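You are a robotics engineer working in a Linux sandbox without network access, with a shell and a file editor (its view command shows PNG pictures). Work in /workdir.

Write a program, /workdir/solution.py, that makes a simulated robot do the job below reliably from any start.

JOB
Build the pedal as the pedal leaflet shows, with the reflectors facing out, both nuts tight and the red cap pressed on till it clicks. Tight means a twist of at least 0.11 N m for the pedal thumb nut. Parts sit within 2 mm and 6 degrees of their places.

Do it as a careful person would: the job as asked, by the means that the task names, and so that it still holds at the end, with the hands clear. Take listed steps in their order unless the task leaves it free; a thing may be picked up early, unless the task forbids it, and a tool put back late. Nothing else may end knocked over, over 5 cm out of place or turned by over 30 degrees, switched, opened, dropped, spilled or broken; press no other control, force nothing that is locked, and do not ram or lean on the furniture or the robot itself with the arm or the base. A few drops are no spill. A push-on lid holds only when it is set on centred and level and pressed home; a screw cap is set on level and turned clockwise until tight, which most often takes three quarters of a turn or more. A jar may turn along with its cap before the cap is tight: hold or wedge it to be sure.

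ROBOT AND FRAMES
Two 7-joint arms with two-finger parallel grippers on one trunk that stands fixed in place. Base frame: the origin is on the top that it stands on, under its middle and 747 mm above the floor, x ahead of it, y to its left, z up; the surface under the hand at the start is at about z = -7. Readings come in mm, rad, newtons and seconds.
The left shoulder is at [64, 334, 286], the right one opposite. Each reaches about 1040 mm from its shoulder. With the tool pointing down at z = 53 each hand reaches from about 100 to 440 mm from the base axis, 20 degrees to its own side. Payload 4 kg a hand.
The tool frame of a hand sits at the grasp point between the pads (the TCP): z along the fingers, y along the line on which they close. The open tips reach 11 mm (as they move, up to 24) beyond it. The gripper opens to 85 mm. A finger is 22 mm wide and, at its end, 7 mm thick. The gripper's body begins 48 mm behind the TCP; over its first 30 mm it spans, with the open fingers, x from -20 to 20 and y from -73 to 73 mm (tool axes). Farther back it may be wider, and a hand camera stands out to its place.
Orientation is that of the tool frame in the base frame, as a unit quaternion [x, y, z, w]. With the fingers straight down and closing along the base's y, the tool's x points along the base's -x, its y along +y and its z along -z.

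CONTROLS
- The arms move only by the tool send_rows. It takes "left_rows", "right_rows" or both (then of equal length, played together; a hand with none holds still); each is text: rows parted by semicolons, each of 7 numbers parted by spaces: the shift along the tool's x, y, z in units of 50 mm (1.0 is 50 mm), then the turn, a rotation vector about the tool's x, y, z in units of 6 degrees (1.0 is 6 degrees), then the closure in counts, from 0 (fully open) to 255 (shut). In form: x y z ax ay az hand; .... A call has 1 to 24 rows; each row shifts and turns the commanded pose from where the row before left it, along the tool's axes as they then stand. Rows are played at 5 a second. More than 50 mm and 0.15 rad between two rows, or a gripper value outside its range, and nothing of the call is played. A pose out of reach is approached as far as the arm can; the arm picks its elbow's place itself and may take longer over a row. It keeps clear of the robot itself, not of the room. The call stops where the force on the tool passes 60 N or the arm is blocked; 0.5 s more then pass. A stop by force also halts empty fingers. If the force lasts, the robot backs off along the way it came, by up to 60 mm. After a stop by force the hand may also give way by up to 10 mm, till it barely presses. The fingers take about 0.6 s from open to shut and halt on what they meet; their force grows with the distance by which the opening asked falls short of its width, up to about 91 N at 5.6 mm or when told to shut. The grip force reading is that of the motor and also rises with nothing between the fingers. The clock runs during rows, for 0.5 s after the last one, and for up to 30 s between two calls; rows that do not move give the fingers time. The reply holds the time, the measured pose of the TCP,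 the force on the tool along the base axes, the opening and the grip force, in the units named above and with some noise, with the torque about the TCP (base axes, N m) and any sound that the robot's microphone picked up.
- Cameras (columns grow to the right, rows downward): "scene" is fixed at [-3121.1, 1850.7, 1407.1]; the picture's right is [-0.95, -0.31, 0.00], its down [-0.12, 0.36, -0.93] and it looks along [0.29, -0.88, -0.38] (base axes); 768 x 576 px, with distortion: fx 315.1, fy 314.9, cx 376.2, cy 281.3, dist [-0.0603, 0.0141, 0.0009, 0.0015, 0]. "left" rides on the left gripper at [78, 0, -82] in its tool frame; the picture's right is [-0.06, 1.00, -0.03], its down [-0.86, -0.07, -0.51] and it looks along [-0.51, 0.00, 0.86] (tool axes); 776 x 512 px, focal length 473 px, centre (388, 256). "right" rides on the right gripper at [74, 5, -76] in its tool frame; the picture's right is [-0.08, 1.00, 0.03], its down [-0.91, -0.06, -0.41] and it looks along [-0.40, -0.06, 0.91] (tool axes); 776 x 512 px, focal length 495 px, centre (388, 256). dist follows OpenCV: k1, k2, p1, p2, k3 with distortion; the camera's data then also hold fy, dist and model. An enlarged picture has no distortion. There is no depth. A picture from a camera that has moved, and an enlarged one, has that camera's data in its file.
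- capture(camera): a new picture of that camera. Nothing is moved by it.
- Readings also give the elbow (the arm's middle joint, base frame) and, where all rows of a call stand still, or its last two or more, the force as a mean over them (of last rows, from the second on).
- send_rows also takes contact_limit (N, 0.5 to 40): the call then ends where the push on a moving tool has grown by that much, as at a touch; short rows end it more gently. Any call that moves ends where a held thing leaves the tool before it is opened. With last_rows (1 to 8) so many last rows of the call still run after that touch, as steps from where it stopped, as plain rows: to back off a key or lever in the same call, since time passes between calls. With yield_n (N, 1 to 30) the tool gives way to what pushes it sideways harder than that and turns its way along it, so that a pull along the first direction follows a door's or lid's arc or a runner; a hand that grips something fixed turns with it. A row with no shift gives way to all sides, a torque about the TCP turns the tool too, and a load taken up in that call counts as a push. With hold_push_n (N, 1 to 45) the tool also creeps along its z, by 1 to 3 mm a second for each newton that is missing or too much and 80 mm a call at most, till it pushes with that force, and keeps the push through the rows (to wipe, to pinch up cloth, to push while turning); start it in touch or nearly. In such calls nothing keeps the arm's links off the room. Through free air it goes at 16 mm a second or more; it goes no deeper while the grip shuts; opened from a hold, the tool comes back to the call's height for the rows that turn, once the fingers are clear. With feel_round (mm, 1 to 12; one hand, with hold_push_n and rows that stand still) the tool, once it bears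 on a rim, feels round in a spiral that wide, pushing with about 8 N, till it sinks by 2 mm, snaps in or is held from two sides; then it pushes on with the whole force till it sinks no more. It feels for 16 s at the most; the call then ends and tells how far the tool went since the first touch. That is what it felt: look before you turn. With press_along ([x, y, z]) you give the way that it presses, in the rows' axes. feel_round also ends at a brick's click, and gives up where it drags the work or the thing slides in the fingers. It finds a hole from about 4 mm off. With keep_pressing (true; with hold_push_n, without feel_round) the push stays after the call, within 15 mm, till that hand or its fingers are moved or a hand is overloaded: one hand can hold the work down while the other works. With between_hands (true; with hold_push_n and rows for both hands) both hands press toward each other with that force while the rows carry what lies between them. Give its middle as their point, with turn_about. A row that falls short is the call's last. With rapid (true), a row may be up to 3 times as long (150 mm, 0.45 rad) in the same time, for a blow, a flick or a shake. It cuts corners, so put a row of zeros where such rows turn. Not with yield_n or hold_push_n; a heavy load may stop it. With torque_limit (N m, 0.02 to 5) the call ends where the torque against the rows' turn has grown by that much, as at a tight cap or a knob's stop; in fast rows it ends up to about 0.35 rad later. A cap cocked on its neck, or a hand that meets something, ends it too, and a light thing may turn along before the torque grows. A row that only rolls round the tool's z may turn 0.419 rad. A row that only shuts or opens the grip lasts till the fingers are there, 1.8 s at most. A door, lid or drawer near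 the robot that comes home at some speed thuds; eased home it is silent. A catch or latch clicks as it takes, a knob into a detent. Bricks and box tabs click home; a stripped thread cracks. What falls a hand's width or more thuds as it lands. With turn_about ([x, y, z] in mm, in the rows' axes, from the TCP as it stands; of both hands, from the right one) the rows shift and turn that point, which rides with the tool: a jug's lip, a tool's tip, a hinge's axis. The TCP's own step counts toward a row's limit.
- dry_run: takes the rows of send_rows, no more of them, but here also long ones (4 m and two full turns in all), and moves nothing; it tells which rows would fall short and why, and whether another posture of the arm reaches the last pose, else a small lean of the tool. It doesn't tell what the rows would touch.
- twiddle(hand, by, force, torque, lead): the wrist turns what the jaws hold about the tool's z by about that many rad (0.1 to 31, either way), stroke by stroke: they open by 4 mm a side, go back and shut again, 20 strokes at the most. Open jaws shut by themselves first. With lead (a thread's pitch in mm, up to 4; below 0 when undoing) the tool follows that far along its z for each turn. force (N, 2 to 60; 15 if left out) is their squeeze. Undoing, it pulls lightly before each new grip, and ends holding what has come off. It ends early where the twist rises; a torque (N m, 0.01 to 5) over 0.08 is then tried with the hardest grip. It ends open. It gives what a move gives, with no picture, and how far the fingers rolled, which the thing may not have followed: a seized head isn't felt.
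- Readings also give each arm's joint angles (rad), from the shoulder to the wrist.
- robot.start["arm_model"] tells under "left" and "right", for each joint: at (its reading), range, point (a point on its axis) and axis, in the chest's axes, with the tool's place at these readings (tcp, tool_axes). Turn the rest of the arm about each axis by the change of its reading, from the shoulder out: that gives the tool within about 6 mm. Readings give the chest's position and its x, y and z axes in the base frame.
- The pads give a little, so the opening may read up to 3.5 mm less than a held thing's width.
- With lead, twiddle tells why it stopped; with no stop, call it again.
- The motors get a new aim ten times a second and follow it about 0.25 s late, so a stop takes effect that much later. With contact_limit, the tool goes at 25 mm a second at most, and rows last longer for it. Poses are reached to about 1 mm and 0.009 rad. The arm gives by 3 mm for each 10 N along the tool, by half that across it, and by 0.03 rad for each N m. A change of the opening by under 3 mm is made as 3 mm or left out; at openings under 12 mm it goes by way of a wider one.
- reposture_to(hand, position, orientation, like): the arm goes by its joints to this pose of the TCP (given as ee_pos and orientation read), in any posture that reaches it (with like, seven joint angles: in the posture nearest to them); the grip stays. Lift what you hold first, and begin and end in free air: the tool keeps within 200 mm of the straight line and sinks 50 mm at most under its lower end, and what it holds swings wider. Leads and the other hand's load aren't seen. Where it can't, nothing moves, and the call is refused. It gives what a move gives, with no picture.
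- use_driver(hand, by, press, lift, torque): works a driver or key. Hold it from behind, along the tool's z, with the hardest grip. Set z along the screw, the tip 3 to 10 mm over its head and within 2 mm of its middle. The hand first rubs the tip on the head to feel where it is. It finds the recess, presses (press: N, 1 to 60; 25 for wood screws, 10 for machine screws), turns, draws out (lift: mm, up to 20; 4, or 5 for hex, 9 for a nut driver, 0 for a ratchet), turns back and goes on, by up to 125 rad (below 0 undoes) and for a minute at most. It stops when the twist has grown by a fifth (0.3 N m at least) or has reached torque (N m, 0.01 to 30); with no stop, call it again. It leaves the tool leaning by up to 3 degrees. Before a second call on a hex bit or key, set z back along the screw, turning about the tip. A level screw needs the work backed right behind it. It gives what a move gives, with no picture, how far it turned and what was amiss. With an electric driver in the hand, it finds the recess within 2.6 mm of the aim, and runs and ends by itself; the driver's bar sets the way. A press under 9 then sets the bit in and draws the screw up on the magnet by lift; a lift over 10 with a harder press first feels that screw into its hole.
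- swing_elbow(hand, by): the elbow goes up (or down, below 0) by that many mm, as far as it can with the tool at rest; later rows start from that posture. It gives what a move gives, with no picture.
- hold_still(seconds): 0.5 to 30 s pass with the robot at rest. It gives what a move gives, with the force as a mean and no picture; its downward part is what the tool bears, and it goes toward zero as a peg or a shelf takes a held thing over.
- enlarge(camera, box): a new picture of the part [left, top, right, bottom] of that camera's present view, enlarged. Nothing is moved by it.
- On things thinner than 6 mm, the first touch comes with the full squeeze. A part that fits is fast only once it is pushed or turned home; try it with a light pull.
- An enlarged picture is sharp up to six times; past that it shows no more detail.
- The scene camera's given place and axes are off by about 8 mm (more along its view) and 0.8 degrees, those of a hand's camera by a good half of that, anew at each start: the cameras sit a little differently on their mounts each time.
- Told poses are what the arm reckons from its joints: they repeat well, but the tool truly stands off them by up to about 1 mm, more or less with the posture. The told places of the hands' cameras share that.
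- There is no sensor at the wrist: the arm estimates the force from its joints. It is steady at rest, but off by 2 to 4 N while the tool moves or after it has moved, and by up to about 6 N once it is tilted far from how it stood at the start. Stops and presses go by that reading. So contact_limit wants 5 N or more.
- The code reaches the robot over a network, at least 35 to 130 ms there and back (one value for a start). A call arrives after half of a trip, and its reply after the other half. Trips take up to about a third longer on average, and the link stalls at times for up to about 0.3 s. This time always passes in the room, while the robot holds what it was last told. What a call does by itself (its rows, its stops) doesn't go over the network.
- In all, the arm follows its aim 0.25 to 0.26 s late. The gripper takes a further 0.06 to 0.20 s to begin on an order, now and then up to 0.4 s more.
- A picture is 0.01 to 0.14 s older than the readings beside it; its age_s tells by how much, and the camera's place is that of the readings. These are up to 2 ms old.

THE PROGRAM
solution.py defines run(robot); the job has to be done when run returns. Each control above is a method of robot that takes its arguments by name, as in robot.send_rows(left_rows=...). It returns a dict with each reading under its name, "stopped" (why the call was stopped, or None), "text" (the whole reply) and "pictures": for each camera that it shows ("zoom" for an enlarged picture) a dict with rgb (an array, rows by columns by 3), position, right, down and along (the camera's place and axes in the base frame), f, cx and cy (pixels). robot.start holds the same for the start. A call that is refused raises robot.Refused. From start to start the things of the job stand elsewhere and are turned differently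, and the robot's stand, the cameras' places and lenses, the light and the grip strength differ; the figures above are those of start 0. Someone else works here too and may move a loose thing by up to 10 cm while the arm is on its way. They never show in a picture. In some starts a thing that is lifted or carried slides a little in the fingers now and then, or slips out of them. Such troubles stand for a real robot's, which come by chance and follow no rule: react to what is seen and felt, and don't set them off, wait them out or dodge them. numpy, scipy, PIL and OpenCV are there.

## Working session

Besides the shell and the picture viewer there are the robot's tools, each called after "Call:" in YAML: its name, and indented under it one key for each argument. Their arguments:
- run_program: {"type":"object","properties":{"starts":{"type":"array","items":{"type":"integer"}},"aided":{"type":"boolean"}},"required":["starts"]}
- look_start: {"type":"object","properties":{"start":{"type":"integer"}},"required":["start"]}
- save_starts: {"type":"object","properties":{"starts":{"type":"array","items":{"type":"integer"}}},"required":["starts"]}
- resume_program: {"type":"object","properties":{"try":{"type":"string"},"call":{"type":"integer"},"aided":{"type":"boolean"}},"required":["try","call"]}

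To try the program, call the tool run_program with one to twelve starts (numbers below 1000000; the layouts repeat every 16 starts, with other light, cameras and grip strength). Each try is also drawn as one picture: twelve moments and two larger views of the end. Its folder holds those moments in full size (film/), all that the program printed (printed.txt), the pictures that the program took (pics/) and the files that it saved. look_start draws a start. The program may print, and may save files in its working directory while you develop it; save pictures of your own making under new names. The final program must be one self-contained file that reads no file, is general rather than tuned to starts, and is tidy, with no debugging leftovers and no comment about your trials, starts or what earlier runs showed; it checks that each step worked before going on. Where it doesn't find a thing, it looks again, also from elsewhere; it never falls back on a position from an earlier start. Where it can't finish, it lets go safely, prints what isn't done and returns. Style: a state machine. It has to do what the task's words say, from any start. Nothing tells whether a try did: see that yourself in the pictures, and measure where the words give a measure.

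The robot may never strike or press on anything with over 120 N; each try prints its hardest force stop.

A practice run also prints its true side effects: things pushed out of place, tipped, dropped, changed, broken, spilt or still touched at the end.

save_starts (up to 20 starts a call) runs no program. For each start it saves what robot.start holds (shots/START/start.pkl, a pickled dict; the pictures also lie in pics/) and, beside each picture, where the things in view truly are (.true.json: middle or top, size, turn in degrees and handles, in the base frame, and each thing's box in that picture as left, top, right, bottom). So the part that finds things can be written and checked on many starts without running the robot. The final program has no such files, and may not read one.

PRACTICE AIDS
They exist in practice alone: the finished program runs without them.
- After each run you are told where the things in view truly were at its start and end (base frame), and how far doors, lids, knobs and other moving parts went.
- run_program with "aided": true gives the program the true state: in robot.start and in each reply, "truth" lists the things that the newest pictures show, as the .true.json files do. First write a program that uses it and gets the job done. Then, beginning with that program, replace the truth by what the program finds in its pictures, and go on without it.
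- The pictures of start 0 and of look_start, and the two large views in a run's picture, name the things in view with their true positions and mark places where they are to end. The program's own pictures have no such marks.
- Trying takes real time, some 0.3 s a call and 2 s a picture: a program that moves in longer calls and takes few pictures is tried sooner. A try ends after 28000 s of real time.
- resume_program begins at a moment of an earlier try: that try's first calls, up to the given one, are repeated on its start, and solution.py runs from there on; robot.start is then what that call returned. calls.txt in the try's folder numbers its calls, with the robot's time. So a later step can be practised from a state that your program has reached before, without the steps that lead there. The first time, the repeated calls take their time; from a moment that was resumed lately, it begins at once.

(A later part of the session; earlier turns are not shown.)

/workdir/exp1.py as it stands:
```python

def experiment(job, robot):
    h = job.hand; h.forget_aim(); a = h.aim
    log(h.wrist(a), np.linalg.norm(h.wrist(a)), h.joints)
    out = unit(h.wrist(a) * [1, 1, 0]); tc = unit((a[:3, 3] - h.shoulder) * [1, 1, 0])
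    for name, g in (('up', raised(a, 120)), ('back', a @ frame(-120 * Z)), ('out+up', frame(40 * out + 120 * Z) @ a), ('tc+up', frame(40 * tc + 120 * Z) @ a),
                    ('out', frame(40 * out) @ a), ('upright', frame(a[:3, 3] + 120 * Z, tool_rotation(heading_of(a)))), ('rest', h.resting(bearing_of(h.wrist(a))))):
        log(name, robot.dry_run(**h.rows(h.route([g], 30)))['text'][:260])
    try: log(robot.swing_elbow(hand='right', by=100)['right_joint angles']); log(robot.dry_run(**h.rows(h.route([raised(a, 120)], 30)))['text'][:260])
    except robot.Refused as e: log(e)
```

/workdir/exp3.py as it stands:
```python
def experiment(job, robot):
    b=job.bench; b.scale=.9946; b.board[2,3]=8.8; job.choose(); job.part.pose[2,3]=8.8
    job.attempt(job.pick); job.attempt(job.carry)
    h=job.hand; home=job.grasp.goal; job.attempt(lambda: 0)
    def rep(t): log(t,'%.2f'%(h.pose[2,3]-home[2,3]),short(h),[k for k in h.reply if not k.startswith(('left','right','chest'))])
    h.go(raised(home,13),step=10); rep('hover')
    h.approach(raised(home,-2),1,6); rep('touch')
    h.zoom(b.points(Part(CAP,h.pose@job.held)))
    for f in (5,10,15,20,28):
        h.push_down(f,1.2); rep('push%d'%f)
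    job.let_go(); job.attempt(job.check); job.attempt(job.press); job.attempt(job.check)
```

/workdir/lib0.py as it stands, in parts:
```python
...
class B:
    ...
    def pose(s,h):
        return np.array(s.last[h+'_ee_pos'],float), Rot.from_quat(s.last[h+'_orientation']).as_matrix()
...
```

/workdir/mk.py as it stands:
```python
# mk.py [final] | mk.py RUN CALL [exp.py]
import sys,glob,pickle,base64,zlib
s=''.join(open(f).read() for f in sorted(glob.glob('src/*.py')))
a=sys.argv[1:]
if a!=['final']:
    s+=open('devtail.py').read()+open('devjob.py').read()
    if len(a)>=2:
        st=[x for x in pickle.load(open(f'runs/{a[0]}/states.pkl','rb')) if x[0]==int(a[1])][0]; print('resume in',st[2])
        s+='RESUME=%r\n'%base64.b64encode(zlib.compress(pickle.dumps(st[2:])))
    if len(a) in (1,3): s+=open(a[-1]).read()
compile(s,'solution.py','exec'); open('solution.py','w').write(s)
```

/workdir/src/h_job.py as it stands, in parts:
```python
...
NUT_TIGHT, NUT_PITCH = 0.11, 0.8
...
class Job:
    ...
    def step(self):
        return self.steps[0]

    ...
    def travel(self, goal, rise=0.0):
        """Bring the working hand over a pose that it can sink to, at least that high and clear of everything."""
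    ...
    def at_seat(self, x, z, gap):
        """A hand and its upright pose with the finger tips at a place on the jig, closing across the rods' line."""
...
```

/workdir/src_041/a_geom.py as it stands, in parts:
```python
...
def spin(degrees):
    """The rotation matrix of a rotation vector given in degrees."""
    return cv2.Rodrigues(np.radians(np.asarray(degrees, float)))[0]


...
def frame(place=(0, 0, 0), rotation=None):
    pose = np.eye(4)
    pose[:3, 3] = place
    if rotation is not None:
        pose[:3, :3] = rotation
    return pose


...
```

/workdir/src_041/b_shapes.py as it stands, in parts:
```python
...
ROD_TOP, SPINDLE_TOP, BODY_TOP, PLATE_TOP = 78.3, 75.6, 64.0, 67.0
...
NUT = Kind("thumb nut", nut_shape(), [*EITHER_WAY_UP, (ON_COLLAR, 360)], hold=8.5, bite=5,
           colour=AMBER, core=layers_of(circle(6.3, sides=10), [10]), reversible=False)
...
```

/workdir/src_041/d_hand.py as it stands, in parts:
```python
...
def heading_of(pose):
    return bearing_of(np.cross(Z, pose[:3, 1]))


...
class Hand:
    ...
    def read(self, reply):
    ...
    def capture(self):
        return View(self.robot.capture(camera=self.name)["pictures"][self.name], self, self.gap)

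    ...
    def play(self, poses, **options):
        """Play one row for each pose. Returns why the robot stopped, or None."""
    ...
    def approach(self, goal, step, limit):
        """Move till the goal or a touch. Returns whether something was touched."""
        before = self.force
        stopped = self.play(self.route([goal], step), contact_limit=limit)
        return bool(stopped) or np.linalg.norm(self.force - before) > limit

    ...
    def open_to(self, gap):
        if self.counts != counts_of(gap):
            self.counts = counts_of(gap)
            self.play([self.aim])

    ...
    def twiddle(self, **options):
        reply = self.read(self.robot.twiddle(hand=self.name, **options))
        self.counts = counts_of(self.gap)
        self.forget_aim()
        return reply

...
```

Call:
run_program:
  starts: [20001,31234,45679,58000,70003,91111,123460,234565,345678,456790,567899,678904]
  aided: false

```text
start 20001: the program ran to its end; ended at 1208 s after 354 calls; force stops 0; side effects: none; picture: runs/047_start20001/film.png
truly, at the start (base frame, mm): pedal thumb nut middle [418.0, -186.0, 4.0], turned 86.0 degrees; cassette leaflet middle [569.0, 182.0, 124.0], turned -87.0 degrees; pedal leaflet middle [559.0, -255.0, 124.0], turned -87.0 degrees; pedal board middle [268.0, -63.0, 10.0], turned -87.0 degrees; pedal spindle in its jig middle [216.0, -66.0, 64.0], turned -87.0 degrees; bicycle bell middle [759.0, -33.0, 46.0], turned -18.0 degrees
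truly, at the end (base frame, mm): pedal bearing middle [216.0, -66.0, 50.0], turned -112.0 degrees; pedal bearing middle [216.0, -66.0, 103.0], turned -98.0 degrees; pedal barrel middle [216.0, -66.0, 76.0], turned -15.0 degrees; rubber tread block middle [215.0, -38.0, 76.0], turned 92.0 degrees; pedal reflector middle [219.0, -102.0, 76.0], turned 94.0 degrees; rubber tread block middle [218.0, -94.0, 76.0], turned -87.0 degrees; pedal reflector middle [215.0, -29.0, 76.0], turned 93.0 degrees; pedal end plate middle [217.0, -66.0, 108.0], turned 92.0 degrees; pedal thumb nut middle [215.0, -40.0, 116.0], turned 179.0 degrees; pedal thumb nut middle [218.0, -92.0, 116.0], turned -44.0 degrees; dust cap middle [217.0, -66.0, 116.0], turned 57.0 degrees
The lower bearing is home.
The barrel is home.
The upper bearing is home.
The first tread block is home.
The second tread block is home.
The first reflector is home.
The second reflector is home.
The end plate is home.
The first thumb nut is home.
The second thumb nut is home.
The red cap is home.
The pedal is built.

start 31234: the program ran to its end; ended at 896 s after 358 calls; force stops 0; side effects: none; picture: runs/047_start31234/film.png
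truly, at the start (base frame, mm): pedal leaflet middle [615.0, -170.0, 123.0], turned -90.0 degrees; cassette leaflet middle [609.0, 312.0, 123.0], turned -90.0 degrees; pedal board middle [294.0, 84.0, 5.0], turned -90.0 degrees; pedal spindle in its jig middle [243.0, 84.0, 58.0], turned -90.0 degrees
truly, at the end (base frame, mm): pedal bearing middle [244.0, 84.0, 44.0], turned -131.0 degrees; pedal bearing middle [243.0, 83.0, 97.0], turned 88.0 degrees; pedal barrel middle [243.0, 84.0, 70.0], turned 18.0 degrees; rubber tread block middle [244.0, 112.0, 70.0], turned 88.0 degrees; pedal reflector middle [244.0, 47.0, 70.0], turned -91.0 degrees; rubber tread block middle [244.0, 55.0, 70.0], turned -90.0 degrees; pedal reflector middle [244.0, 120.0, 70.0], turned 88.0 degrees; pedal end plate middle [244.0, 83.0, 101.0], turned -90.0 degrees; pedal thumb nut middle [243.0, 58.0, 109.0], turned -79.0 degrees; pedal thumb nut middle [244.0, 109.0, 109.0], turned 21.0 degrees; dust cap middle [244.0, 84.0, 110.0], turned 44.0 degrees
The lower bearing is home.
The barrel is home.
The upper bearing is home.
The first tread block is home.
The second tread block is home.
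The first reflector is home.
The second reflector is home.
The end plate is home.
The first thumb nut is home.
The second thumb nut is home.
The red cap is home.
The pedal is built.

start 45679: the program ran to its end; ended at 972 s after 391 calls; force stops 0; side effects: none; picture: runs/047_start45679/film.png
truly, at the start (base frame, mm): rubber tread block middle [362.0, -40.0, 41.0], turned 91.0 degrees; pedal end plate middle [317.0, -437.0, 23.0], turned -65.0 degrees; pedal thumb nut middle [377.0, -426.0, 6.0], turned 156.0 degrees; pedal leaflet middle [532.0, -517.0, 136.0], turned -94.0 degrees; cassette leaflet middle [581.0, 4.0, 136.0], turned -91.0 degrees; pedal board middle [264.0, -221.0, 12.0], turned -91.0 degrees
truly, at the end (base frame, mm): pedal bearing middle [211.0, -220.0, 52.0], turned 148.0 degrees; pedal barrel middle [211.0, -219.0, 80.0], turned 27.0 degrees; rubber tread block middle [212.0, -191.0, 80.0], turned 88.0 degrees; pedal reflector middle [212.0, -183.0, 79.0], turned 88.0 degrees; rubber tread block middle [211.0, -249.0, 80.0], turned -91.0 degrees; pedal reflector middle [211.0, -258.0, 79.0], turned 89.0 degrees; pedal end plate middle [211.0, -220.0, 112.0], turned 89.0 degrees; pedal thumb nut middle [212.0, -193.0, 120.0], turned 106.0 degrees; pedal thumb nut middle [211.0, -246.0, 120.0], turned 176.0 degrees; dust cap middle [211.0, -220.0, 120.0], turned 121.0 degrees
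pick: the left arm fell short of its aim
The lower bearing is home.
The barrel is home.
The upper bearing is home.
The first tread block is home.
The second tread block is home.
The first reflector is home.
The second reflector is home.
The end plate is home.
The first thumb nut is home.
The second thumb nut is home.
The red cap is home.
The pedal is built.

start 58000: the program ran to its end; ended at 1230 s after 464 calls; force stops 0; side effects: none; picture: runs/047_start58000/film.png
truly, at the start (base frame, mm): pedal end plate middle [346.0, -324.0, 18.0], turned -96.0 degrees; pedal thumb nut middle [390.0, -350.0, 12.0], turned 82.0 degrees; pedal leaflet middle [570.0, -290.0, 117.0], turned -88.0 degrees; cassette leaflet middle [552.0, 156.0, 117.0], turned -85.0 degrees; pedal board middle [260.0, -101.0, 7.0], turned -85.0 degrees; pedal spindle in its jig middle [206.0, -106.0, 64.0], turned -85.0 degrees
truly, at the end (base frame, mm): pedal bearing middle [206.0, -106.0, 105.0], turned -109.0 degrees; pedal barrel middle [206.0, -106.0, 77.0], turned -26.0 degrees; rubber tread block middle [209.0, -136.0, 77.0], turned -86.0 degrees; pedal reflector middle [210.0, -145.0, 76.0], turned 94.0 degrees; rubber tread block middle [204.0, -76.0, 77.0], turned 94.0 degrees; pedal reflector middle [203.0, -67.0, 76.0], turned 94.0 degrees; pedal end plate middle [206.0, -106.0, 110.0], turned 95.0 degrees; pedal thumb nut middle [204.0, -79.0, 119.0], turned 109.0 degrees; pedal thumb nut middle [209.0, -134.0, 119.0], turned -14.0 degrees; dust cap middle [206.0, -106.0, 120.0], turned 7.0 degrees
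The lower bearing is home.
The barrel is home.
The upper bearing is home.
The first tread block is home.
pick: the tread block slipped out as it was lifted
The second tread block is home.
The first reflector is home.
The second reflector is home.
pick: the end plate slipped out as it was lifted
The end plate is home.
The first thumb nut is home.
The second thumb nut is home.
The red cap is home.
The pedal is built.

start 70003: the program ran to its end; ended at 1009 s after 343 calls; force stops 0; side effects: none; picture: runs/047_start70003/film.png
truly, at the start (base frame, mm): pedal end plate middle [352.0, -229.0, 23.0], turned 112.0 degrees; pedal thumb nut middle [308.0, -234.0, 16.0], turned 97.0 degrees; cassette leaflet middle [556.0, 249.0, 123.0], turned -84.0 degrees; pedal leaflet middle [546.0, -244.0, 123.0], turned -77.0 degrees; pedal board middle [268.0, -12.0, 11.0], turned -84.0 degrees; pedal spindle in its jig middle [213.0, -18.0, 69.0], turned -84.0 degrees; bicycle bell middle [810.0, 30.0, 45.0], turned -26.0 degrees
truly, at the end (base frame, mm): pedal bearing middle [214.0, -19.0, 110.0], turned 33.0 degrees; pedal bearing middle [214.0, -18.0, 53.0], turned -73.0 degrees; pedal barrel middle [214.0, -19.0, 82.0], turned -3.0 degrees; rubber tread block middle [211.0, 11.0, 82.0], turned 96.0 degrees; pedal reflector middle [210.0, 20.0, 81.0], turned 96.0 degrees; rubber tread block middle [217.0, -48.0, 82.0], turned -84.0 degrees; pedal reflector middle [218.0, -57.0, 81.0], turned 96.0 degrees; pedal end plate middle [214.0, -18.0, 115.0], turned 96.0 degrees; pedal thumb nut middle [211.0, 9.0, 124.0], turned -159.0 degrees; pedal thumb nut middle [217.0, -46.0, 124.0], turned 19.0 degrees; dust cap middle [214.0, -18.0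, 124.0], turned -54.0 degrees
The lower bearing is home.
The barrel is home.
The upper bearing is home.
The first tread block is home.
The second tread block is home.
The first reflector is home.
The second reflector is home.
The end plate is home.
The first thumb nut is home.
The second thumb nut is home.
The red cap is home.
The pedal is built.

start 91111: the program ran to its end; ended at 930 s after 348 calls; force stops 0; side effects: none; picture: runs/047_start91111/film.png
truly, at the start (base frame, mm): pedal barrel middle [235.0, -81.0, 39.0], turned -139.0 degrees; rubber tread block middle [277.0, 414.0, 39.0], turned -136.0 degrees; pedal reflector middle [324.0, 465.0, 38.0], turned 87.0 degrees; rubber tread block middle [208.0, 386.0, 39.0], turned 40.0 degrees; pedal reflector middle [309.0, 404.0, 38.0], turned 69.0 degrees; pedal end plate middle [339.0, -17.0, 22.0], turned 96.0 degrees; pedal leaflet middle [535.0, -153.0, 125.0], turned -101.0 degrees; pedal board middle [287.0, 203.0, 11.0], turned -93.0 degrees; pedal spindle in its jig middle [235.0, 205.0, 65.0], turned -93.0 degrees; cassette leaflet middle [612.0, 417.0, 125.0], turned -93.0 degrees
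truly, at the end (base frame, mm): pedal bearing middle [237.0, 206.0, 51.0], turned 97.0 degrees; pedal bearing middle [237.0, 206.0, 104.0], turned 130.0 degrees; pedal barrel middle [237.0, 206.0, 78.0], turned -112.0 degrees; rubber tread block middle [238.0, 234.0, 78.0], turned 88.0 degrees; pedal reflector middle [238.0, 243.0, 77.0], turned -92.0 degrees; rubber tread block middle [235.0, 177.0, 78.0], turned -93.0 degrees; pedal end plate middle [237.0, 206.0, 109.0], turned 87.0 degrees; pedal thumb nut middle [235.0, 180.0, 117.0], turned 22.0 degrees; pedal thumb nut middle [238.0, 232.0, 117.0], turned 121.0 degrees; dust cap middle [236.0, 206.0, 118.0], turned -57.0 degrees
The lower bearing is home.
The barrel is home.
The upper bearing is home.
The first tread block is home.
The second tread block is home.
The first reflector is home.
The second reflector is home.
The end plate is home.
The first thumb nut is home.
The second thumb nut is home.
The red cap is home.
The pedal is built.

start 123460: the program ran to its end; ended at 1339 s after 435 calls; force stops 0; side effects: none; picture: runs/047_start123460/film.png
truly, at the start (base frame, mm): pedal barrel middle [349.0, -406.0, 36.0], turned -65.0 degrees; rubber tread block middle [185.0, 114.0, 36.0], turned -176.0 degrees; dust cap middle [319.0, -371.0, 11.0], turned -45.0 degrees; cassette leaflet middle [586.0, 147.0, 123.0], turned -93.0 degrees; pedal leaflet middle [538.0, -325.0, 123.0], turned -88.0 degrees; pedal board middle [263.0, -69.0, 7.0], turned -93.0 degrees; pedal spindle in its jig middle [209.0, -66.0, 63.0], turned -93.0 degrees; bicycle bell middle [778.0, -89.0, 41.0], turned -22.0 degrees
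truly, at the end (base frame, mm): pedal barrel middle [203.0, -65.0, 75.0], turned 23.0 degrees; rubber tread block middle [195.0, -93.0, 75.0], turned -107.0 degrees; rubber tread block middle [212.0, -37.0, 75.0], turned 73.0 degrees; pedal reflector middle [214.0, -29.0, 74.0], turned 73.0 degrees; pedal end plate middle [204.0, -65.0, 108.0], turned 72.0 degrees; pedal thumb nut middle [211.0, -39.0, 116.0], turned 112.0 degrees; pedal thumb nut middle [195.0, -91.0, 116.0], turned -57.0 degrees; dust cap middle [203.0, -65.0, 117.0], turned 43.0 degrees
The lower bearing is home.
The barrel is home.
The upper bearing is home.
The first tread block is home.
The second tread block is home.
The first reflector is home.
check: the second reflector stands 1.6 mm high
The second reflector is home.
The end plate is home.
The first thumb nut is home.
pick: the thumb nut is no longer under the fingers
check: the jig was not where it had been
The second thumb nut is home.
The red cap is home.
The pedal is built.

start 234565: the program ran to its end; ended at 1008 s after 343 calls; force stops 1, the hardest at 65 N; side effects: none; picture: runs/047_start234565/film.png
truly, at the start (base frame, mm): rubber tread block middle [380.0, 219.0, 34.0], turned 57.0 degrees; pedal leaflet middle [505.0, -293.0, 128.0], turned -92.0 degrees; cassette leaflet middle [598.0, 221.0, 128.0], turned -93.0 degrees; pedal board middle [272.0, 8.0, 6.0], turned -93.0 degrees; pedal spindle in its jig middle [221.0, 11.0, 60.0], turned -93.0 degrees
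truly, at the end (base frame, mm): pedal bearing middle [221.0, 10.0, 99.0], turned 75.0 degrees; pedal bearing middle [221.0, 11.0, 46.0], turned 51.0 degrees; pedal barrel middle [221.0, 10.0, 73.0], turned 103.0 degrees; rubber tread block middle [219.0, -17.0, 73.0], turned -95.0 degrees; pedal reflector middle [219.0, -26.0, 72.0], turned 85.0 degrees; rubber tread block middle [222.0, 38.0, 73.0], turned 86.0 degrees; pedal reflector middle [223.0, 47.0, 72.0], turned 86.0 degrees; pedal end plate middle [221.0, 11.0, 104.0], turned 87.0 degrees; pedal thumb nut middle [219.0, -16.0, 112.0], turned -10.0 degrees; pedal thumb nut middle [222.0, 37.0, 112.0], turned 160.0 degrees; dust cap middle [221.0, 11.0, 113.0], turned 87.0 degrees
The lower bearing is home.
The barrel is home.
The upper bearing is home.
The first tread block is home.
The second tread block is home.
The first reflector is home.
The second reflector is home.
The end plate is home.
The first thumb nut is home.
The second thumb nut is home.
The red cap is home.
The pedal is built.

start 345678: the program ran to its end; ended at 1054 s after 465 calls; force stops 0; side effects: none; picture: runs/047_start345678/film.png
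truly, at the start (base frame, mm): rubber tread block middle [396.0, 271.0, 34.0], turned -92.0 degrees; pedal end plate middle [332.0, -151.0, 17.0], turned -107.0 degrees; dust cap middle [412.0, -171.0, 0.0], turned -61.0 degrees; cassette leaflet middle [619.0, 270.0, 125.0], turned -95.0 degrees; pedal leaflet middle [565.0, -219.0, 125.0], turned -101.0 degrees; pedal board middle [288.0, 65.0, 6.0], turned -95.0 degrees; pedal spindle in its jig middle [237.0, 69.0, 60.0], turned -95.0 degrees
truly, at the end (base frame, mm): pedal barrel middle [241.0, 69.0, 73.0], turned 99.0 degrees; rubber tread block middle [248.0, 97.0, 73.0], turned 76.0 degrees; pedal reflector middle [231.0, 34.0, 72.0], turned -106.0 degrees; rubber tread block middle [234.0, 42.0, 73.0], turned -105.0 degrees; pedal reflector middle [251.0, 106.0, 72.0], turned -102.0 degrees; pedal end plate middle [242.0, 70.0, 104.0], turned -105.0 degrees; pedal thumb nut middle [248.0, 95.0, 112.0], turned -138.0 degrees; pedal thumb nut middle [235.0, 44.0, 112.0], turned -123.0 degrees; dust cap middle [241.0, 69.0, 112.0], turned -125.0 degrees
The lower bearing is home.
carry: the left arm was stopped on its way: stopped in row 9 (left hand): the held thing left the tool; the commanded pose is now the measured one
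check: the barrel is not on the jig
The barrel is home.
The upper bearing is home.
The first tread block is home.
The second tread block is home.
The first reflector is home.
The second reflector is home.
The end plate is home.
pick: the thumb nut slipped out as it was lifted
check: the jig was not where it had been
The first thumb nut is home.
The second thumb nut is home.
The red cap is home.
The pedal is built.

start 456790: the program ran to its end; ended at 1242 s after 530 calls; force stops 0; side effects: none; picture: runs/047_start456790/film.png
truly, at the start (base frame, mm): rubber tread block middle [456.0, 158.0, 25.0], turned -167.0 degrees; pedal reflector middle [363.0, 262.0, 36.0], turned 83.0 degrees; pedal end plate middle [338.0, -238.0, 19.0], turned 76.0 degrees; pedal thumb nut middle [410.0, -213.0, 1.0], turned 60.0 degrees; pedal leaflet middle [545.0, -294.0, 133.0], turned -97.0 degrees; cassette leaflet middle [646.0, 187.0, 133.0], turned -97.0 degrees; pedal board middle [308.0, -6.0, 8.0], turned -97.0 degrees; pedal spindle in its jig middle [255.0, 0.0, 64.0], turned -97.0 degrees
truly, at the end (base frame, mm): pedal bearing middle [255.0, 0.0, 104.0], turned -130.0 degrees; pedal barrel middle [255.0, 0.0, 77.0], turned 58.0 degrees; rubber tread block middle [259.0, 30.0, 77.0], turned 82.0 degrees; pedal reflector middle [260.0, 38.0, 76.0], turned 81.0 degrees; rubber tread block middle [251.0, -28.0, 77.0], turned -97.0 degrees; pedal reflector middle [250.0, -37.0, 76.0], turned 83.0 degrees; pedal end plate middle [255.0, 0.0, 109.0], turned 84.0 degrees; pedal thumb nut middle [258.0, 27.0, 117.0], turned 130.0 degrees; pedal thumb nut middle [252.0, -27.0, 117.0], turned 121.0 degrees; dust cap middle [255.0,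 0.0, 118.0], turned 59.0 degrees
The lower bearing is home.
The barrel is home.
The upper bearing is home.
pick: the tread block slipped out as it was lifted
The first tread block is home.
The second tread block is home.
The first reflector is home.
carry: the left arm was stopped on its way: stopped in row 20 (left hand): the held thing left the tool; the commanded pose is now the measured one
check: the second reflector is not on the jig
The second reflector is home.
The end plate is home.
The first thumb nut is home.
The second thumb nut is home.
The red cap is home.
The pedal is built.

start 567899: the program ran to its end; ended at 913 s after 348 calls; force stops 0; side effects: none; picture: runs/047_start567899/film.png
truly, at the start (base frame, mm): pedal reflector middle [297.0, 222.0, 31.0], turned 103.0 degrees; pedal end plate middle [320.0, -151.0, 15.0], turned 90.0 degrees; cassette leaflet middle [588.0, 284.0, 119.0], turned -92.0 degrees; pedal board middle [268.0, 63.0, 4.0], turned -92.0 degrees; pedal spindle in its jig middle [216.0, 64.0, 58.0], turned -92.0 degrees; pedal leaflet middle [531.0, -237.0, 119.0], turned -96.0 degrees; twenty-eight tooth sprocket middle [478.0, 168.0, -175.0], turned -92.0 degrees
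truly, at the end (base frame, mm): pedal bearing middle [216.0, 64.0, 98.0], turned -117.0 degrees; pedal bearing middle [216.0, 64.0, 44.0], turned -116.0 degrees; pedal barrel middle [216.0, 64.0, 71.0], turned 0.0 degrees; rubber tread block middle [217.0, 92.0, 71.0], turned 88.0 degrees; rubber tread block middle [215.0, 36.0, 71.0], turned -91.0 degrees; pedal reflector middle [214.0, 27.0, 70.0], turned 88.0 degrees; pedal end plate middle [216.0, 64.0, 103.0], turned 88.0 degrees; pedal thumb nut middle [216.0, 90.0, 111.0], turned 45.0 degrees; pedal thumb nut middle [215.0, 37.0, 111.0], turned -74.0 degrees; dust cap middle [215.0, 64.0, 111.0], turned -62.0 degrees
The lower bearing is home.
The barrel is home.
The upper bearing is home.
The first tread block is home.
The second tread block is home.
The first reflector is home.
The second reflector is home.
The end plate is home.
The first thumb nut is home.
The second thumb nut is home.
The red cap is home.
The pedal is built.

start 678904: the program ran to its end; ended at 1088 s after 351 calls; force stops 0; side effects: none; picture: runs/047_start678904/film.png
truly, at the start (base frame, mm): pedal leaflet middle [515.0, -352.0, 123.0], turned -83.0 degrees; cassette leaflet middle [583.0, 153.0, 123.0], turned -92.0 degrees; bicycle bell middle [775.0, -112.0, 43.0], turned 25.0 degrees; bicycle bell lever middle [804.0, -98.0, 44.0], turned to -0.0 degrees (shut 0.0, open 35.0); pedal board middle [260.0, -64.0, 7.0], turned -92.0 degrees; bicycle bell middle [875.0, -104.0, 43.0], turned -58.0 degrees; pedal spindle in its jig middle [209.0, -62.0, 61.0], turned -92.0 degrees
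truly, at the end (base frame, mm): pedal bearing middle [209.0, -62.0, 47.0], turned 118.0 degrees; pedal bearing middle [209.0, -62.0, 100.0], turned 65.0 degrees; pedal barrel middle [209.0, -62.0, 73.0], turned -128.0 degrees; rubber tread block middle [211.0, -34.0, 73.0], turned 87.0 degrees; pedal reflector middle [211.0, -26.0, 72.0], turned 87.0 degrees; rubber tread block middle [208.0, -90.0, 73.0], turned -93.0 degrees; pedal reflector middle [208.0, -98.0, 72.0], turned 87.0 degrees; pedal end plate middle [210.0, -62.0, 104.0], turned -93.0 degrees; pedal thumb nut middle [211.0, -36.0, 112.0], turned 50.0 degrees; pedal thumb nut middle [208.0, -88.0, 112.0], turned 17.0 degrees; dust cap middle [210.0, -62.0, 113.0], turned -142.0 degrees
truly, parts that move: bicycle bell lever turns from 0 (shut) to 35 (open) degrees: -0 at the start, -0 to -0 on the way, -0 at the end
The lower bearing is home.
The barrel is home.
The upper bearing is home.
The first tread block is home.
The second tread block is home.
The first reflector is home.
The second reflector is home.
The end plate is home.
The first thumb nut is home.
The second thumb nut is home.
The red cap is home.
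The pedal is built.
```

```bash
cd /workdir && for r in 047_start123460 047_start345678 041_start120; do echo "== $r"; grep twiddle runs/$r/moves.txt | sed -E "s/q \[[^]]*\]//; s/'force': 20, 'torque': 0.22, 'lead': 0.8//; s/the twist at the wrist//" | cut -c1-260; grep -A3 "^CHECK.*nut" runs/$r/log.txt | grep -E "follow_jig|find_jig|CHECK" | cut -c1-140; done; echo; cat runs/04[0167]_*/moves.txt | grep twiddle | grep -o "stopped: [^']*" | sort | uniq -c
```

```text
== 047_start123460
278 t519 twiddle l 1  {'by': 16, } [207.5, -93.5, 140.9] F [1.5, -2.0, 0.7] g 26.9 0.0  ['fingers rolled: 8.395', 'strokes: 8']
280 t585 twiddle l 1  {'by': 16, } [207.8, -93.8, 142.8] F [0.2, 2.1, 0.5] g 28.1 0.1  ['fingers rolled: 8.395', 'strokes: 8']
282 t652 twiddle l 1  {'by': 16, } [208.1, -93.6, 141.7] F [0.6, 2.0, 1.0] g 26.0 0.1  ['fingers rolled: 8.395', 'strokes: 8']
284 t718 twiddle l 1  {'by': 16, } [207.4, -93.3, 140.8] F [-0.1, 0.0, 1.0] g 27.6 0.0  ['fingers rolled: 8.395', 'strokes: 8']
286 t775 twiddle l 1  {'by': 16, } [207.5, -93.6, 142.3] F [0.2, -2.0, -0.6] g 26.9 0.1  ['fingers rolled: 5.725', 'strokes: 7', 'stopped:  rose to the torque asked for']
288 t796 twiddle l 1  {'by': 1.5, } [207.9, -94.2, 142.6] F [0.8, -1.3, 0.7] g 27.6 0.1  ['fingers rolled: 0.0', 'strokes: 3', 'stopped:  rose to the torque asked for']
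381 t1041 twiddle l 1  {'by': 16, } [210.2, -39.2, 141.9] F [1.6, -1.2, 0.6] g 27.6 0.1  ['fingers rolled: 14.661', 'strokes: 6']
383 t1108 twiddle l 1  {'by': 16, } [210.0, -39.3, 141.6] F [1.7, -0.3, -0.4] g 28.1 0.0  ['fingers rolled: 8.395', 'strokes: 8']
385 t1174 twiddle l 1  {'by': 16, } [210.0, -39.0, 140.1] F [0.5, -0.2, 0.6] g 26.0 0.0  ['fingers rolled: 8.395', 'strokes: 8']
387 t1240 twiddle l 1  {'by': 16, } [209.4, -38.1, 141.0] F [0.2, -1.2, -0.3] g 27.6 0.1  ['fingers rolled: 8.395', 'strokes: 8']
389 t1263 twiddle l 1  {'by': 16, } [210.2, -39.8, 142.6] F [1.8, 0.0, -0.7] g 28.1 0.0  ['fingers rolled: 0.175', 'strokes: 3', 'stopped:  rose to the torque asked for']
391 t1274 twiddle l 1  {'by': 1.5, } [211.3, -40.6, 141.7] F [1.3, -0.8, 0.7] g 26.0 0.1  ['fingers rolled: 0.0', 'strokes: 2', 'stopped:  rose to the torque asked for']
CHECK first thumb nut call 289 t797
    follow_jig #56 0.1s jig m0.66 [208.94 -66.75  44.58] yaw-93.0 tilt[0. 0.] sz-0.003
CHECK second thumb nut call 392 t1275
    follow_jig #74 0.1s jig m0.19 [210.04 -66.73  44.58] yaw-92.2 tilt[0. 0.] sz-0.002
    find_jig #76 0.7s [203.69 -65.34  44.22] yaw-107.4 tilt[-0. -0.]
CHECK second thumb nut call 402 t1288
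    follow_jig #77 0.1s jig m0.65 [202.97 -65.7   44.59] yaw-107.6 tilt[-0.  0.] sz-0.003
== 047_start345678
384 t693 twiddle l 1  {'by': 16, } [234.6, 42.2, 135.9] F [1.1, -0.3, 0.3] g 25.8 0.0  ['fingers rolled: 16.005', 'strokes: 6']
387 t762 twiddle l 1  {'by': 16, } [234.4, 41.3, 135.8] F [0.7, -0.4, -1.5] g 25.2 0.1  ['fingers rolled: 16.005', 'strokes: 6']
390 t782 twiddle l 1  {'by': 16, } [235.3, 41.9, 138.5] F [1.1, -1.5, -0.4] g 25.8 0.1  ['fingers rolled: 1.361', 'strokes: 3', 'stopped:  rose to the torque asked for']
392 t796 twiddle l 1  {'by': 1.5, } [234.9, 42.3, 136.7] F [1.1, -1.4, -0.9] g 25.2 0.1  ['fingers rolled: 0.035', 'strokes: 2', 'stopped:  rose to the torque asked for']
426 t898 twiddle l 1  {'by': 16, } [247.5, 94.2, 135.1] F [1.7, -0.3, -0.7] g 25.2 0.0  ['fingers rolled: 15.882', 'strokes: 6']
428 t966 twiddle l 1  {'by': 16, } [247.3, 94.8, 137.2] F [0.8, -0.5, 0.0] g 26.5 0.1  ['fingers rolled: 15.882', 'strokes: 6']
430 t986 twiddle l 1  {'by': 16, } [247.9, 94.6, 136.6] F [1.2, -1.5, 0.6] g 25.5 0.1  ['fingers rolled: 1.745', 'strokes: 3', 'stopped:  rose to the torque asked for']
432 t1000 twiddle l 1  {'by': 1.5, } [247.3, 94.2, 137.9] F [1.4, -1.3, -0.3] g 25.2 0.0  ['fingers rolled: 0.035', 'strokes: 2', 'stopped:  rose to the torque asked for']
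CHECK first thumb nut call 393 t797
    follow_jig #77 0.1s jig m0.25 [241.33  68.59  42.89] yaw-97.3 tilt[0. 0.] sz-0.002
    find_jig #79 0.8s [241.02  67.99  42.59] yaw-104.8 tilt[ 0. -0.]
CHECK first thumb nut call 403 t808
    follow_jig #80 0.1s jig m0.62 [241.41  68.3   42.86] yaw-104.9 tilt[0. 0.] sz-0.005
CHECK second thumb nut call 433 t1001
    follow_jig #84 0.1s jig m0.56 [240.88  69.31  42.85] yaw-104.6 tilt[ 0. -0.] sz-0.006
== 041_start120
272 t550 twiddle l 1  {'by': 16, } [208.2, -87.9, 138.2] F [0.5, -1.6, 0.4] g 25.2 0.1  ['fingers rolled: 8.395', 'strokes: 8']
274 t616 twiddle l 1  {'by': 16, } [208.3, -88.3, 139.4] F [1.2, 0.3, 0.7] g 25.5 0.0  ['fingers rolled: 8.395', 'strokes: 8']
276 t682 twiddle l 1  {'by': 16, } [208.1, -88.3, 137.8] F [1.0, -1.1, 0.0] g 25.5 0.0  ['fingers rolled: 8.395', 'strokes: 8']
278 t756 twiddle l 1  {'by': 16, } [208.2, -87.7, 139.5] F [-0.1, -1.8, -0.6] g 24.8 0.1  ['fingers rolled: 7.487', 'strokes: 9', 'stopped:  rose to the torque asked for']
280 t776 twiddle l 1  {'by': 1.5, } [207.7, -87.3, 138.0] F [0.6, -0.7, 0.1] g 25.2 0.3  ['fingers rolled: 0.122', 'strokes: 3', 'stopped:  rose to the torque asked for']
389 t1010 twiddle r 1  {'by': 16, } [223.3, -37.5, 136.2] F [-0.8, 1.2, -1.3] g 25.2 0.1  ['fingers rolled: 9.425', 'strokes: 7']
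391 t1076 twiddle r 1  {'by': 16, } [223.0, -37.7, 136.5] F [-0.4, -0.3, -1.1] g 25.2 0.1  ['fingers rolled: 9.948', 'strokes: 7']
393 t1142 twiddle r 1  {'by': 16, } [223.2, -37.1, 136.1] F [-1.4, 1.1, -2.5] g 25.5 0.7  ['fingers rolled: 9.774', 'strokes: 7']
395 t1183 twiddle r 1  {'by': 16, } [223.5, -37.3, 137.6] F [-0.8, 0.0, -2.5] g 25.2 0.0  ['fingers rolled: 3.927', 'strokes: 5', 'stopped:  rose to the torque asked for']
397 t1204 twiddle r 1  {'by': 1.5, } [222.8, -36.6, 137.8] F [-1.6, -0.4, -1.8] g 25.5 0.1  ['fingers rolled: 0.017', 'strokes: 2', 'stopped:  rose to the torque asked for']
CHECK first thumb nut call 281 t777
    follow_jig #55 0.1s jig m0.15 [208.59 -60.64  43.18] yaw-91.9 tilt[0. 0.] sz0.005
    find_jig #57 0.7s [215.51 -62.07  42.99] yaw-107.0 tilt[ 0. -0.]
CHECK first thumb nut call 291 t789
    follow_jig #58 0.1s jig m0.60 [215.61 -61.46  43.16] yaw-106.9 tilt[ 0. -0.] sz-0.005
CHECK second thumb nut call 305 t807
    follow_jig #61 0.1s jig m0.56 [215.66 -61.68  43.16] yaw-107.1 tilt[ 0. -0.] sz-0.005
    follow_jig #62 0.1s jig m0.61 [215.6  -61.63  43.15] yaw-107.0 tilt[0. 0.] sz-0.006
CHECK second thumb nut call 398 t1205
    follow_jig #83 0.1s jig m0.56 [215.78 -61.87  43.15] yaw-107.4 tilt[ 0. -0.] sz-0.003

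    185 stopped: the twist at the wrist rose to the torque asked for
```

```bash
cd /workdir && grep -n "^TIGHTEN" runs/047_start123460/log.txt runs/047_start345678/log.txt runs/041_start120/log.txt; cat > exp5.py <<'EOF'

FORCE, TORQUE = 20, 0.06
def experiment(job, robot):
    def yaw():
        r = robot.capture(camera=hand.name); T = {t['name']: t for t in r['truth']}
        nuts = [t for t in r['truth'] if t['name'] == 'pedal thumb nut']
        n = min(nuts, key=lambda t: np.linalg.norm(np.array(t['centre']) - hand.pose[:3, 3])) if nuts else None
        t = T.get('pedal spindle in its jig') or T.get('pedal end plate')
        return 'jig %s nut %s' % (t and t['yaw'], n and (n['yaw'], n['centre'][2]))
    def tw(**k):
        hand.approach(grip, 5, 8)
        r = hand.twiddle(lead=NUT_PITCH, **k)
        print(k, r['fingers rolled'], r['strokes'], r['stopped'], yaw()); return r
    gap = job.bench.scale * NUT.size[0] + 8
    hand, grip = job.at_seat(job.step.x, SPINDLE_TOP + 0.5, gap)
    job.travel(grip); hand.open_to(gap); print(yaw())
    for _ in range(7):
        if tw(by=16, force=FORCE, torque=TORQUE)['stopped']: break
    for _ in range(3): tw(by=1.5, force=FORCE, torque=0.22)
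EOF
C=$(grep "^TIGHTEN second" runs/047_start123460/log.txt | awk '{print $6}'); echo $C; python3 mk.py 047_start123460 $C exp5.py
```

```text
runs/047_start123460/log.txt:132:TIGHTEN first thumb nut call 274 t454
runs/047_start123460/log.txt:169:TIGHTEN second thumb nut call 377 t971
runs/047_start345678/log.txt:163:TIGHTEN first thumb nut call 379 t628
runs/047_start345678/log.txt:181:TIGHTEN second thumb nut call 421 t832
runs/041_start120/log.txt:127:TIGHTEN first thumb nut call 268 t484
runs/041_start120/log.txt:171:TIGHTEN second thumb nut call 385 t944
377
resume in tighten
```

Call:
resume_program:
  try: "047_start123460"
  call: 377
  aided: true

```text
start 123460: the program ran to its end; ended at 1286 s after 24 calls; force stops 0; side effects: none; picture: runs/048_start123460/film.png
truly, at the start (base frame, mm): pedal barrel middle [349.0, -406.0, 36.0], turned -65.0 degrees; rubber tread block middle [185.0, 114.0, 36.0], turned -176.0 degrees; dust cap middle [319.0, -371.0, 11.0], turned -45.0 degrees; cassette leaflet middle [586.0, 147.0, 123.0], turned -93.0 degrees; pedal leaflet middle [538.0, -325.0, 123.0], turned -88.0 degrees; pedal board middle [263.0, -69.0, 7.0], turned -93.0 degrees; pedal spindle in its jig middle [209.0, -66.0, 63.0], turned -93.0 degrees; bicycle bell middle [778.0, -89.0, 41.0], turned -22.0 degrees
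truly, at the end (base frame, mm): pedal bearing middle [207.0, -66.0, 103.0], turned 18.0 degrees; pedal barrel middle [207.0, -66.0, 75.0], turned 36.0 degrees; rubber tread block middle [205.0, -95.0, 75.0], turned -94.0 degrees; pedal end plate middle [207.0, -67.0, 108.0], turned 85.0 degrees; pedal thumb nut middle [209.0, -39.0, 116.0], turned 107.0 degrees; pedal thumb nut middle [204.0, -93.0, 116.0], turned -44.0 degrees; dust cap middle [319.0, -371.0, 11.0], turned -45.0 degrees; pedal spindle in its jig middle [207.0, -66.0, 63.0], turned -95.0 degrees; pedal board middle [263.0, -69.0, 7.0], turned -93.0 degrees; hub in its jig middle [348.0, -73.0, -161.0], turned -93.0 degrees; cassette leaflet middle [586.0, 147.0, 123.0], turned -93.0 degrees; cassette board middle [396.0, -75.0, -228.0], turned -93.0 degrees; pedal leaflet middle [538.0, -325.0, 123.0], turned -88.0 degrees
jig -93.0 nut (-100.0, 121.0)
{'by': 16, 'force': 20, 'torque': 0.06} 14.661 6 None jig -93.0 nut (137.0, 119.0)
{'by': 16, 'force': 20, 'torque': 0.06} 8.395 8 None jig -93.0 nut (17.0, 118.0)
{'by': 16, 'force': 20, 'torque': 0.06} 8.395 8 None jig -92.0 nut (-103.0, 117.0)
{'by': 16, 'force': 20, 'torque': 0.06} 6.789 8 the twist at the wrist rose to the torque asked for jig -92.0 nut (-170.0, 116.0)
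{'by': 1.5, 'force': 20, 'torque': 0.22} 0.89 3 the twist at the wrist rose to the torque asked for jig -95.0 nut (102.0, 116.0)
{'by': 1.5, 'force': 20, 'torque': 0.22} 0.0 2 the twist at the wrist rose to the torque asked for jig -95.0 nut (105.0, 116.0)
{'by': 1.5, 'force': 20, 'torque': 0.22} 0.0 2 the twist at the wrist rose to the torque asked for jig -95.0 nut (107.0, 116.0)
```

```bash
cd /workdir && python3 - <<'EOF'
s=open('exp5.py').read()
s=s.replace("    for _ in range(3): tw(by=1.5, force=FORCE, torque=0.22)\n","""    hand.approach(grip, 5, 8); print('q7', hand.joints[6], 'T0', hand.reply[hand.name + '_ft_torque'])
    hand.open_to(0)
    for i in range(18):
        hand.play([hand.aim @ frame(rotation=spin(4 * k * Z)) for k in (1, 2, 2, 2)])
        r = hand.read(robot.hold_still(seconds=0.6))
        print(8 * (i + 1), 'head %.1f' % heading_of(hand.pose), r[hand.name + '_ft_torque'], hand.force, yaw())
    hand.open_to(gap); r = hand.read(robot.hold_still(seconds=0.6)); print(r[hand.name + '_ft_torque'], yaw())
""")
open('exp6.py','w').write(s)
EOF
python3 mk.py 047_start123460 377 exp6.py
```

```text
resume in tighten
```

Call:
resume_program:
  try: "047_start123460"
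  call: 377
  aided: true

```text
start 123460: the program ran to its end; ended at 1292 s after 74 calls; force stops 0; side effects: none; picture: runs/049_start123460/film.png
truly, at the start (base frame, mm): pedal barrel middle [349.0, -406.0, 36.0], turned -65.0 degrees; rubber tread block middle [185.0, 114.0, 36.0], turned -176.0 degrees; dust cap middle [319.0, -371.0, 11.0], turned -45.0 degrees; cassette leaflet middle [586.0, 147.0, 123.0], turned -93.0 degrees; pedal leaflet middle [538.0, -325.0, 123.0], turned -88.0 degrees; pedal board middle [263.0, -69.0, 7.0], turned -93.0 degrees; pedal spindle in its jig middle [209.0, -66.0, 63.0], turned -93.0 degrees; bicycle bell middle [778.0, -89.0, 41.0], turned -22.0 degrees
truly, at the end (base frame, mm): pedal barrel middle [186.0, -55.0, 75.0], turned -18.0 degrees; rubber tread block middle [162.0, -70.0, 75.0], turned -148.0 degrees; rubber tread block middle [211.0, -40.0, 75.0], turned 32.0 degrees; pedal end plate middle [187.0, -56.0, 108.0], turned 31.0 degrees; pedal thumb nut middle [210.0, -41.0, 116.0], turned 57.0 degrees; pedal thumb nut middle [164.0, -69.0, 116.0], turned -98.0 degrees; dust cap middle [319.0, -371.0, 11.0], turned -45.0 degrees; pedal spindle in its jig middle [187.0, -55.0, 62.0], turned -148.0 degrees; pedal board middle [263.0, -68.0, 7.0], turned -93.0 degrees; hub in its jig middle [348.0, -73.0, -161.0], turned -93.0 degrees; cassette leaflet middle [586.0, 147.0, 123.0], turned -93.0 degrees; cassette board middle [396.0, -75.0, -228.0], turned -93.0 degrees; pedal leaflet middle [538.0, -325.0, 123.0], turned -88.0 degrees
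jig -93.0 nut (-100.0, 121.0)
{'by': 16, 'force': 20, 'torque': 0.06} 14.661 6 None jig -93.0 nut (137.0, 119.0)
{'by': 16, 'force': 20, 'torque': 0.06} 8.395 8 None jig -92.0 nut (17.0, 118.0)
{'by': 16, 'force': 20, 'torque': 0.06} 8.395 8 None jig -92.0 nut (-102.0, 117.0)
{'by': 16, 'force': 20, 'torque': 0.06} 6.789 8 the twist at the wrist rose to the torque asked for jig -92.0 nut (-163.0, 116.0)
q7 1.267 T0 [0.21, 0.12, 0.1]
8 head -100.5 [0.23, 0.36, 0.19] [ 0.9 -1.3  1.6] jig -92.0 nut (-171.0, 116.0)
16 head -108.7 [0.2, -0.06, -0.01] [-3.9 -1.1  1.7] jig -92.0 nut (-179.0, 116.0)
24 head -116.8 [-0.21, 0.0, 0.09] [-4.5  1.1  3. ] jig -92.0 nut (174.0, 116.0)
32 head -124.6 [0.33, 0.53, 0.0] [ 3.2 -1.3  1. ] jig -93.0 nut (166.0, 116.0)
40 head -132.5 [0.25, 0.57, 0.26] [-1.4 -0.3  1.8] jig -93.0 nut (159.0, 116.0)
48 head -140.3 [0.54, -0.08, 0.24] [0.  2.3 0. ] jig -93.0 nut (151.0, 116.0)
56 head -148.4 [0.56, 0.35, 0.21] [3.2 1.8 0. ] jig -94.0 nut (143.0, 116.0)
64 head -156.2 [0.28, -0.43, 0.1] [ 0.6 -0.9  1.2] jig -96.0 nut (136.0, 116.0)
72 head -164.3 [0.27, 0.03, 0.18] [2.7 1.3 0. ] jig -101.0 nut (128.0, 116.0)
80 head -172.4 [0.12, 0.64, 0.32] [ 4.4 -1.2  1.2] jig -104.0 nut (120.0, 116.0)
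88 head 179.5 [0.16, 0.0, 0.11] [ 5.  -1.6 -1. ] jig -106.0 nut (112.0, 116.0)
96 head 171.5 [0.21, -0.04, 0.28] [-0.8 -2.4 -0.7] jig -113.0 nut (105.0, 116.0)
104 head 163.6 [0.07, -0.21, 0.18] [ 1.4 -0.9  1.1] jig -116.0 nut (97.0, 116.0)
112 head 155.9 [0.46, -0.17, 0.05] [ 0.  -3.6  0.5] jig -122.0 nut (89.0, 116.0)
120 head 147.8 [0.2, 0.01, 0.09] [ 2.6  0.  -0.9] jig -128.0 nut (81.0, 116.0)
128 head 139.6 [0.22, 0.05, 0.31] [ 1.5 -3.2 -0.3] jig -134.0 nut (73.0, 116.0)
136 head 131.7 [0.48, 0.17, 0.33] [ 0.2 -4.4  0. ] jig -141.0 nut (65.0, 116.0)
144 head 123.5 [0.37, -0.14, 0.23] [-0.8 -3.   0. ] jig -148.0 nut (57.0, 116.0)
[0.13, -0.1, 0.05] jig -148.0 nut (57.0, 116.0)
```

```bash
cd /workdir && python3 - <<'EOF'
s=open('exp5.py').read()
s=s.replace("    for _ in range(3): tw(by=1.5, force=FORCE, torque=0.22)\n","""    for t in (0.06, 0.085, 0.085, 0.11, 0.11, 0.14, 0.14, 0.165, 0.165, 0.19, 0.19, 0.22, 0.25, 0.3): tw(by=0.6, force=FORCE, torque=t)
""").replace("print(k, r['fingers rolled'], r['strokes'], r['stopped'], yaw())","print(k['by'], k['torque'], r['fingers rolled'], r['strokes'], (r['stopped'] or '')[-40:], yaw())")
open('exp7.py','w').write(s)
EOF
python3 mk.py 047_start123460 377 exp7.py
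```

```text
resume in tighten
```

Call:
resume_program:
  try: "047_start123460"
  call: 377
  aided: true

```text
start 123460: the program ran to its end; ended at 1410 s after 57 calls; force stops 0; side effects: none; picture: runs/050_start123460/film.png
truly, at the start (base frame, mm): pedal barrel middle [349.0, -406.0, 36.0], turned -65.0 degrees; rubber tread block middle [185.0, 114.0, 36.0], turned -176.0 degrees; dust cap middle [319.0, -371.0, 11.0], turned -45.0 degrees; cassette leaflet middle [586.0, 147.0, 123.0], turned -93.0 degrees; pedal leaflet middle [538.0, -325.0, 123.0], turned -88.0 degrees; pedal board middle [263.0, -69.0, 7.0], turned -93.0 degrees; pedal spindle in its jig middle [209.0, -66.0, 63.0], turned -93.0 degrees; bicycle bell middle [778.0, -89.0, 41.0], turned -22.0 degrees
truly, at the end (base frame, mm): pedal bearing middle [198.0, -63.0, 103.0], turned -2.0 degrees; rubber tread block middle [187.0, -89.0, 75.0], turned -115.0 degrees; pedal end plate middle [199.0, -63.0, 108.0], turned 65.0 degrees; pedal thumb nut middle [210.0, -38.0, 116.0], turned 100.0 degrees; pedal thumb nut middle [187.0, -87.0, 116.0], turned -60.0 degrees; dust cap middle [319.0, -371.0, 11.0], turned -45.0 degrees; pedal spindle in its jig middle [198.0, -63.0, 63.0], turned -115.0 degrees; pedal board middle [263.0, -69.0, 7.0], turned -93.0 degrees; hub in its jig middle [348.0, -73.0, -161.0], turned -93.0 degrees; cassette leaflet middle [586.0, 147.0, 123.0], turned -93.0 degrees; cassette board middle [396.0, -75.0, -228.0], turned -93.0 degrees; pedal leaflet middle [538.0, -325.0, 123.0], turned -88.0 degrees
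jig -93.0 nut (-100.0, 121.0)
16 0.06 14.661 6  jig -93.0 nut (137.0, 119.0)
16 0.06 8.395 8  jig -92.0 nut (16.0, 118.0)
16 0.06 8.395 8  jig -92.0 nut (-102.0, 117.0)
16 0.06 6.789 8 t the wrist rose to the torque asked for jig -92.0 nut (-164.0, 116.0)
0.6 0.06 0.087 3 t the wrist rose to the torque asked for jig -92.0 nut (-169.0, 116.0)
0.6 0.085 0.035 2 t the wrist rose to the torque asked for jig -92.0 nut (178.0, 116.0)
0.6 0.085 0.035 2 t the wrist rose to the torque asked for jig -92.0 nut (176.0, 116.0)
0.6 0.11 0.035 2 t the wrist rose to the torque asked for jig -92.0 nut (174.0, 116.0)
0.6 0.11 0.035 2 t the wrist rose to the torque asked for jig -92.0 nut (165.0, 116.0)
0.6 0.14 0.593 1  jig -92.0 nut (130.0, 116.0)
0.6 0.14 0.035 2 t the wrist rose to the torque asked for jig -93.0 nut (128.0, 116.0)
0.6 0.165 0.14 2 t the wrist rose to the torque asked for jig -99.0 nut (116.0, 116.0)
0.6 0.165 0.0 2 t the wrist rose to the torque asked for jig -102.0 nut (113.0, 116.0)
0.6 0.19 0.017 2 t the wrist rose to the torque asked for jig -106.0 nut (110.0, 116.0)
0.6 0.19 0.0 2 t the wrist rose to the torque asked for jig -107.0 nut (109.0, 116.0)
0.6 0.22 0.0 2 t the wrist rose to the torque asked for jig -109.0 nut (108.0, 116.0)
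0.6 0.25 0.017 2 t the wrist rose to the torque asked for jig -111.0 nut (107.0, 116.0)
0.6 0.3 0.017 2 t the wrist rose to the torque asked for jig -115.0 nut (100.0, 116.0)
```

```bash
cd /workdir && python3 - <<'EOF'
s=open('exp5.py').read()
s=s.replace("    for _ in range(3): tw(by=1.5, force=FORCE, torque=0.22)\n","""    T = lambda: hand.reply[hand.name + '_ft_torque'][2]
    def still(): hand.read(robot.hold_still(seconds=0.6)); return T()
    for i in range(15):
        hand.approach(grip, 5, 8); a = still()
        hand.open_to(0); b = still()
        hand.play([hand.aim @ frame(rotation=spin(4 * k * Z)) for k in (1, 2, 3)]); c = T(); d = still(); d2 = still()
        hand.open_to(gap); e = still(); e2 = still()
        print(i, 'open', a, 'shut', b, 'turned', c, d, d2, 'opened', e, e2, yaw())
""").replace("print(k, r['fingers rolled'], r['strokes'], r['stopped'], yaw())","print(k['by'], k['torque'], r['fingers rolled'], r['strokes'], (r['stopped'] or '')[-20:], yaw())")
open('exp8.py','w').write(s)
EOF
grep "^TIGHTEN" runs/046_start139/log.txt; C=$(grep "^TIGHTEN first" runs/046_start139/log.txt | awk '{print $6}'); python3 mk.py 046_start139 $C exp8.py; grep -c twiddle exp1.py exp2.py exp3.py e*.py | grep -v ":0"
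```

```text
TIGHTEN first thumb nut call 267 t455
TIGHTEN second thumb nut call 306 t696
resume in tighten
e25.py:2
e26.py:1
exp5.py:1
exp6.py:1
exp7.py:1
exp8.py:1
```

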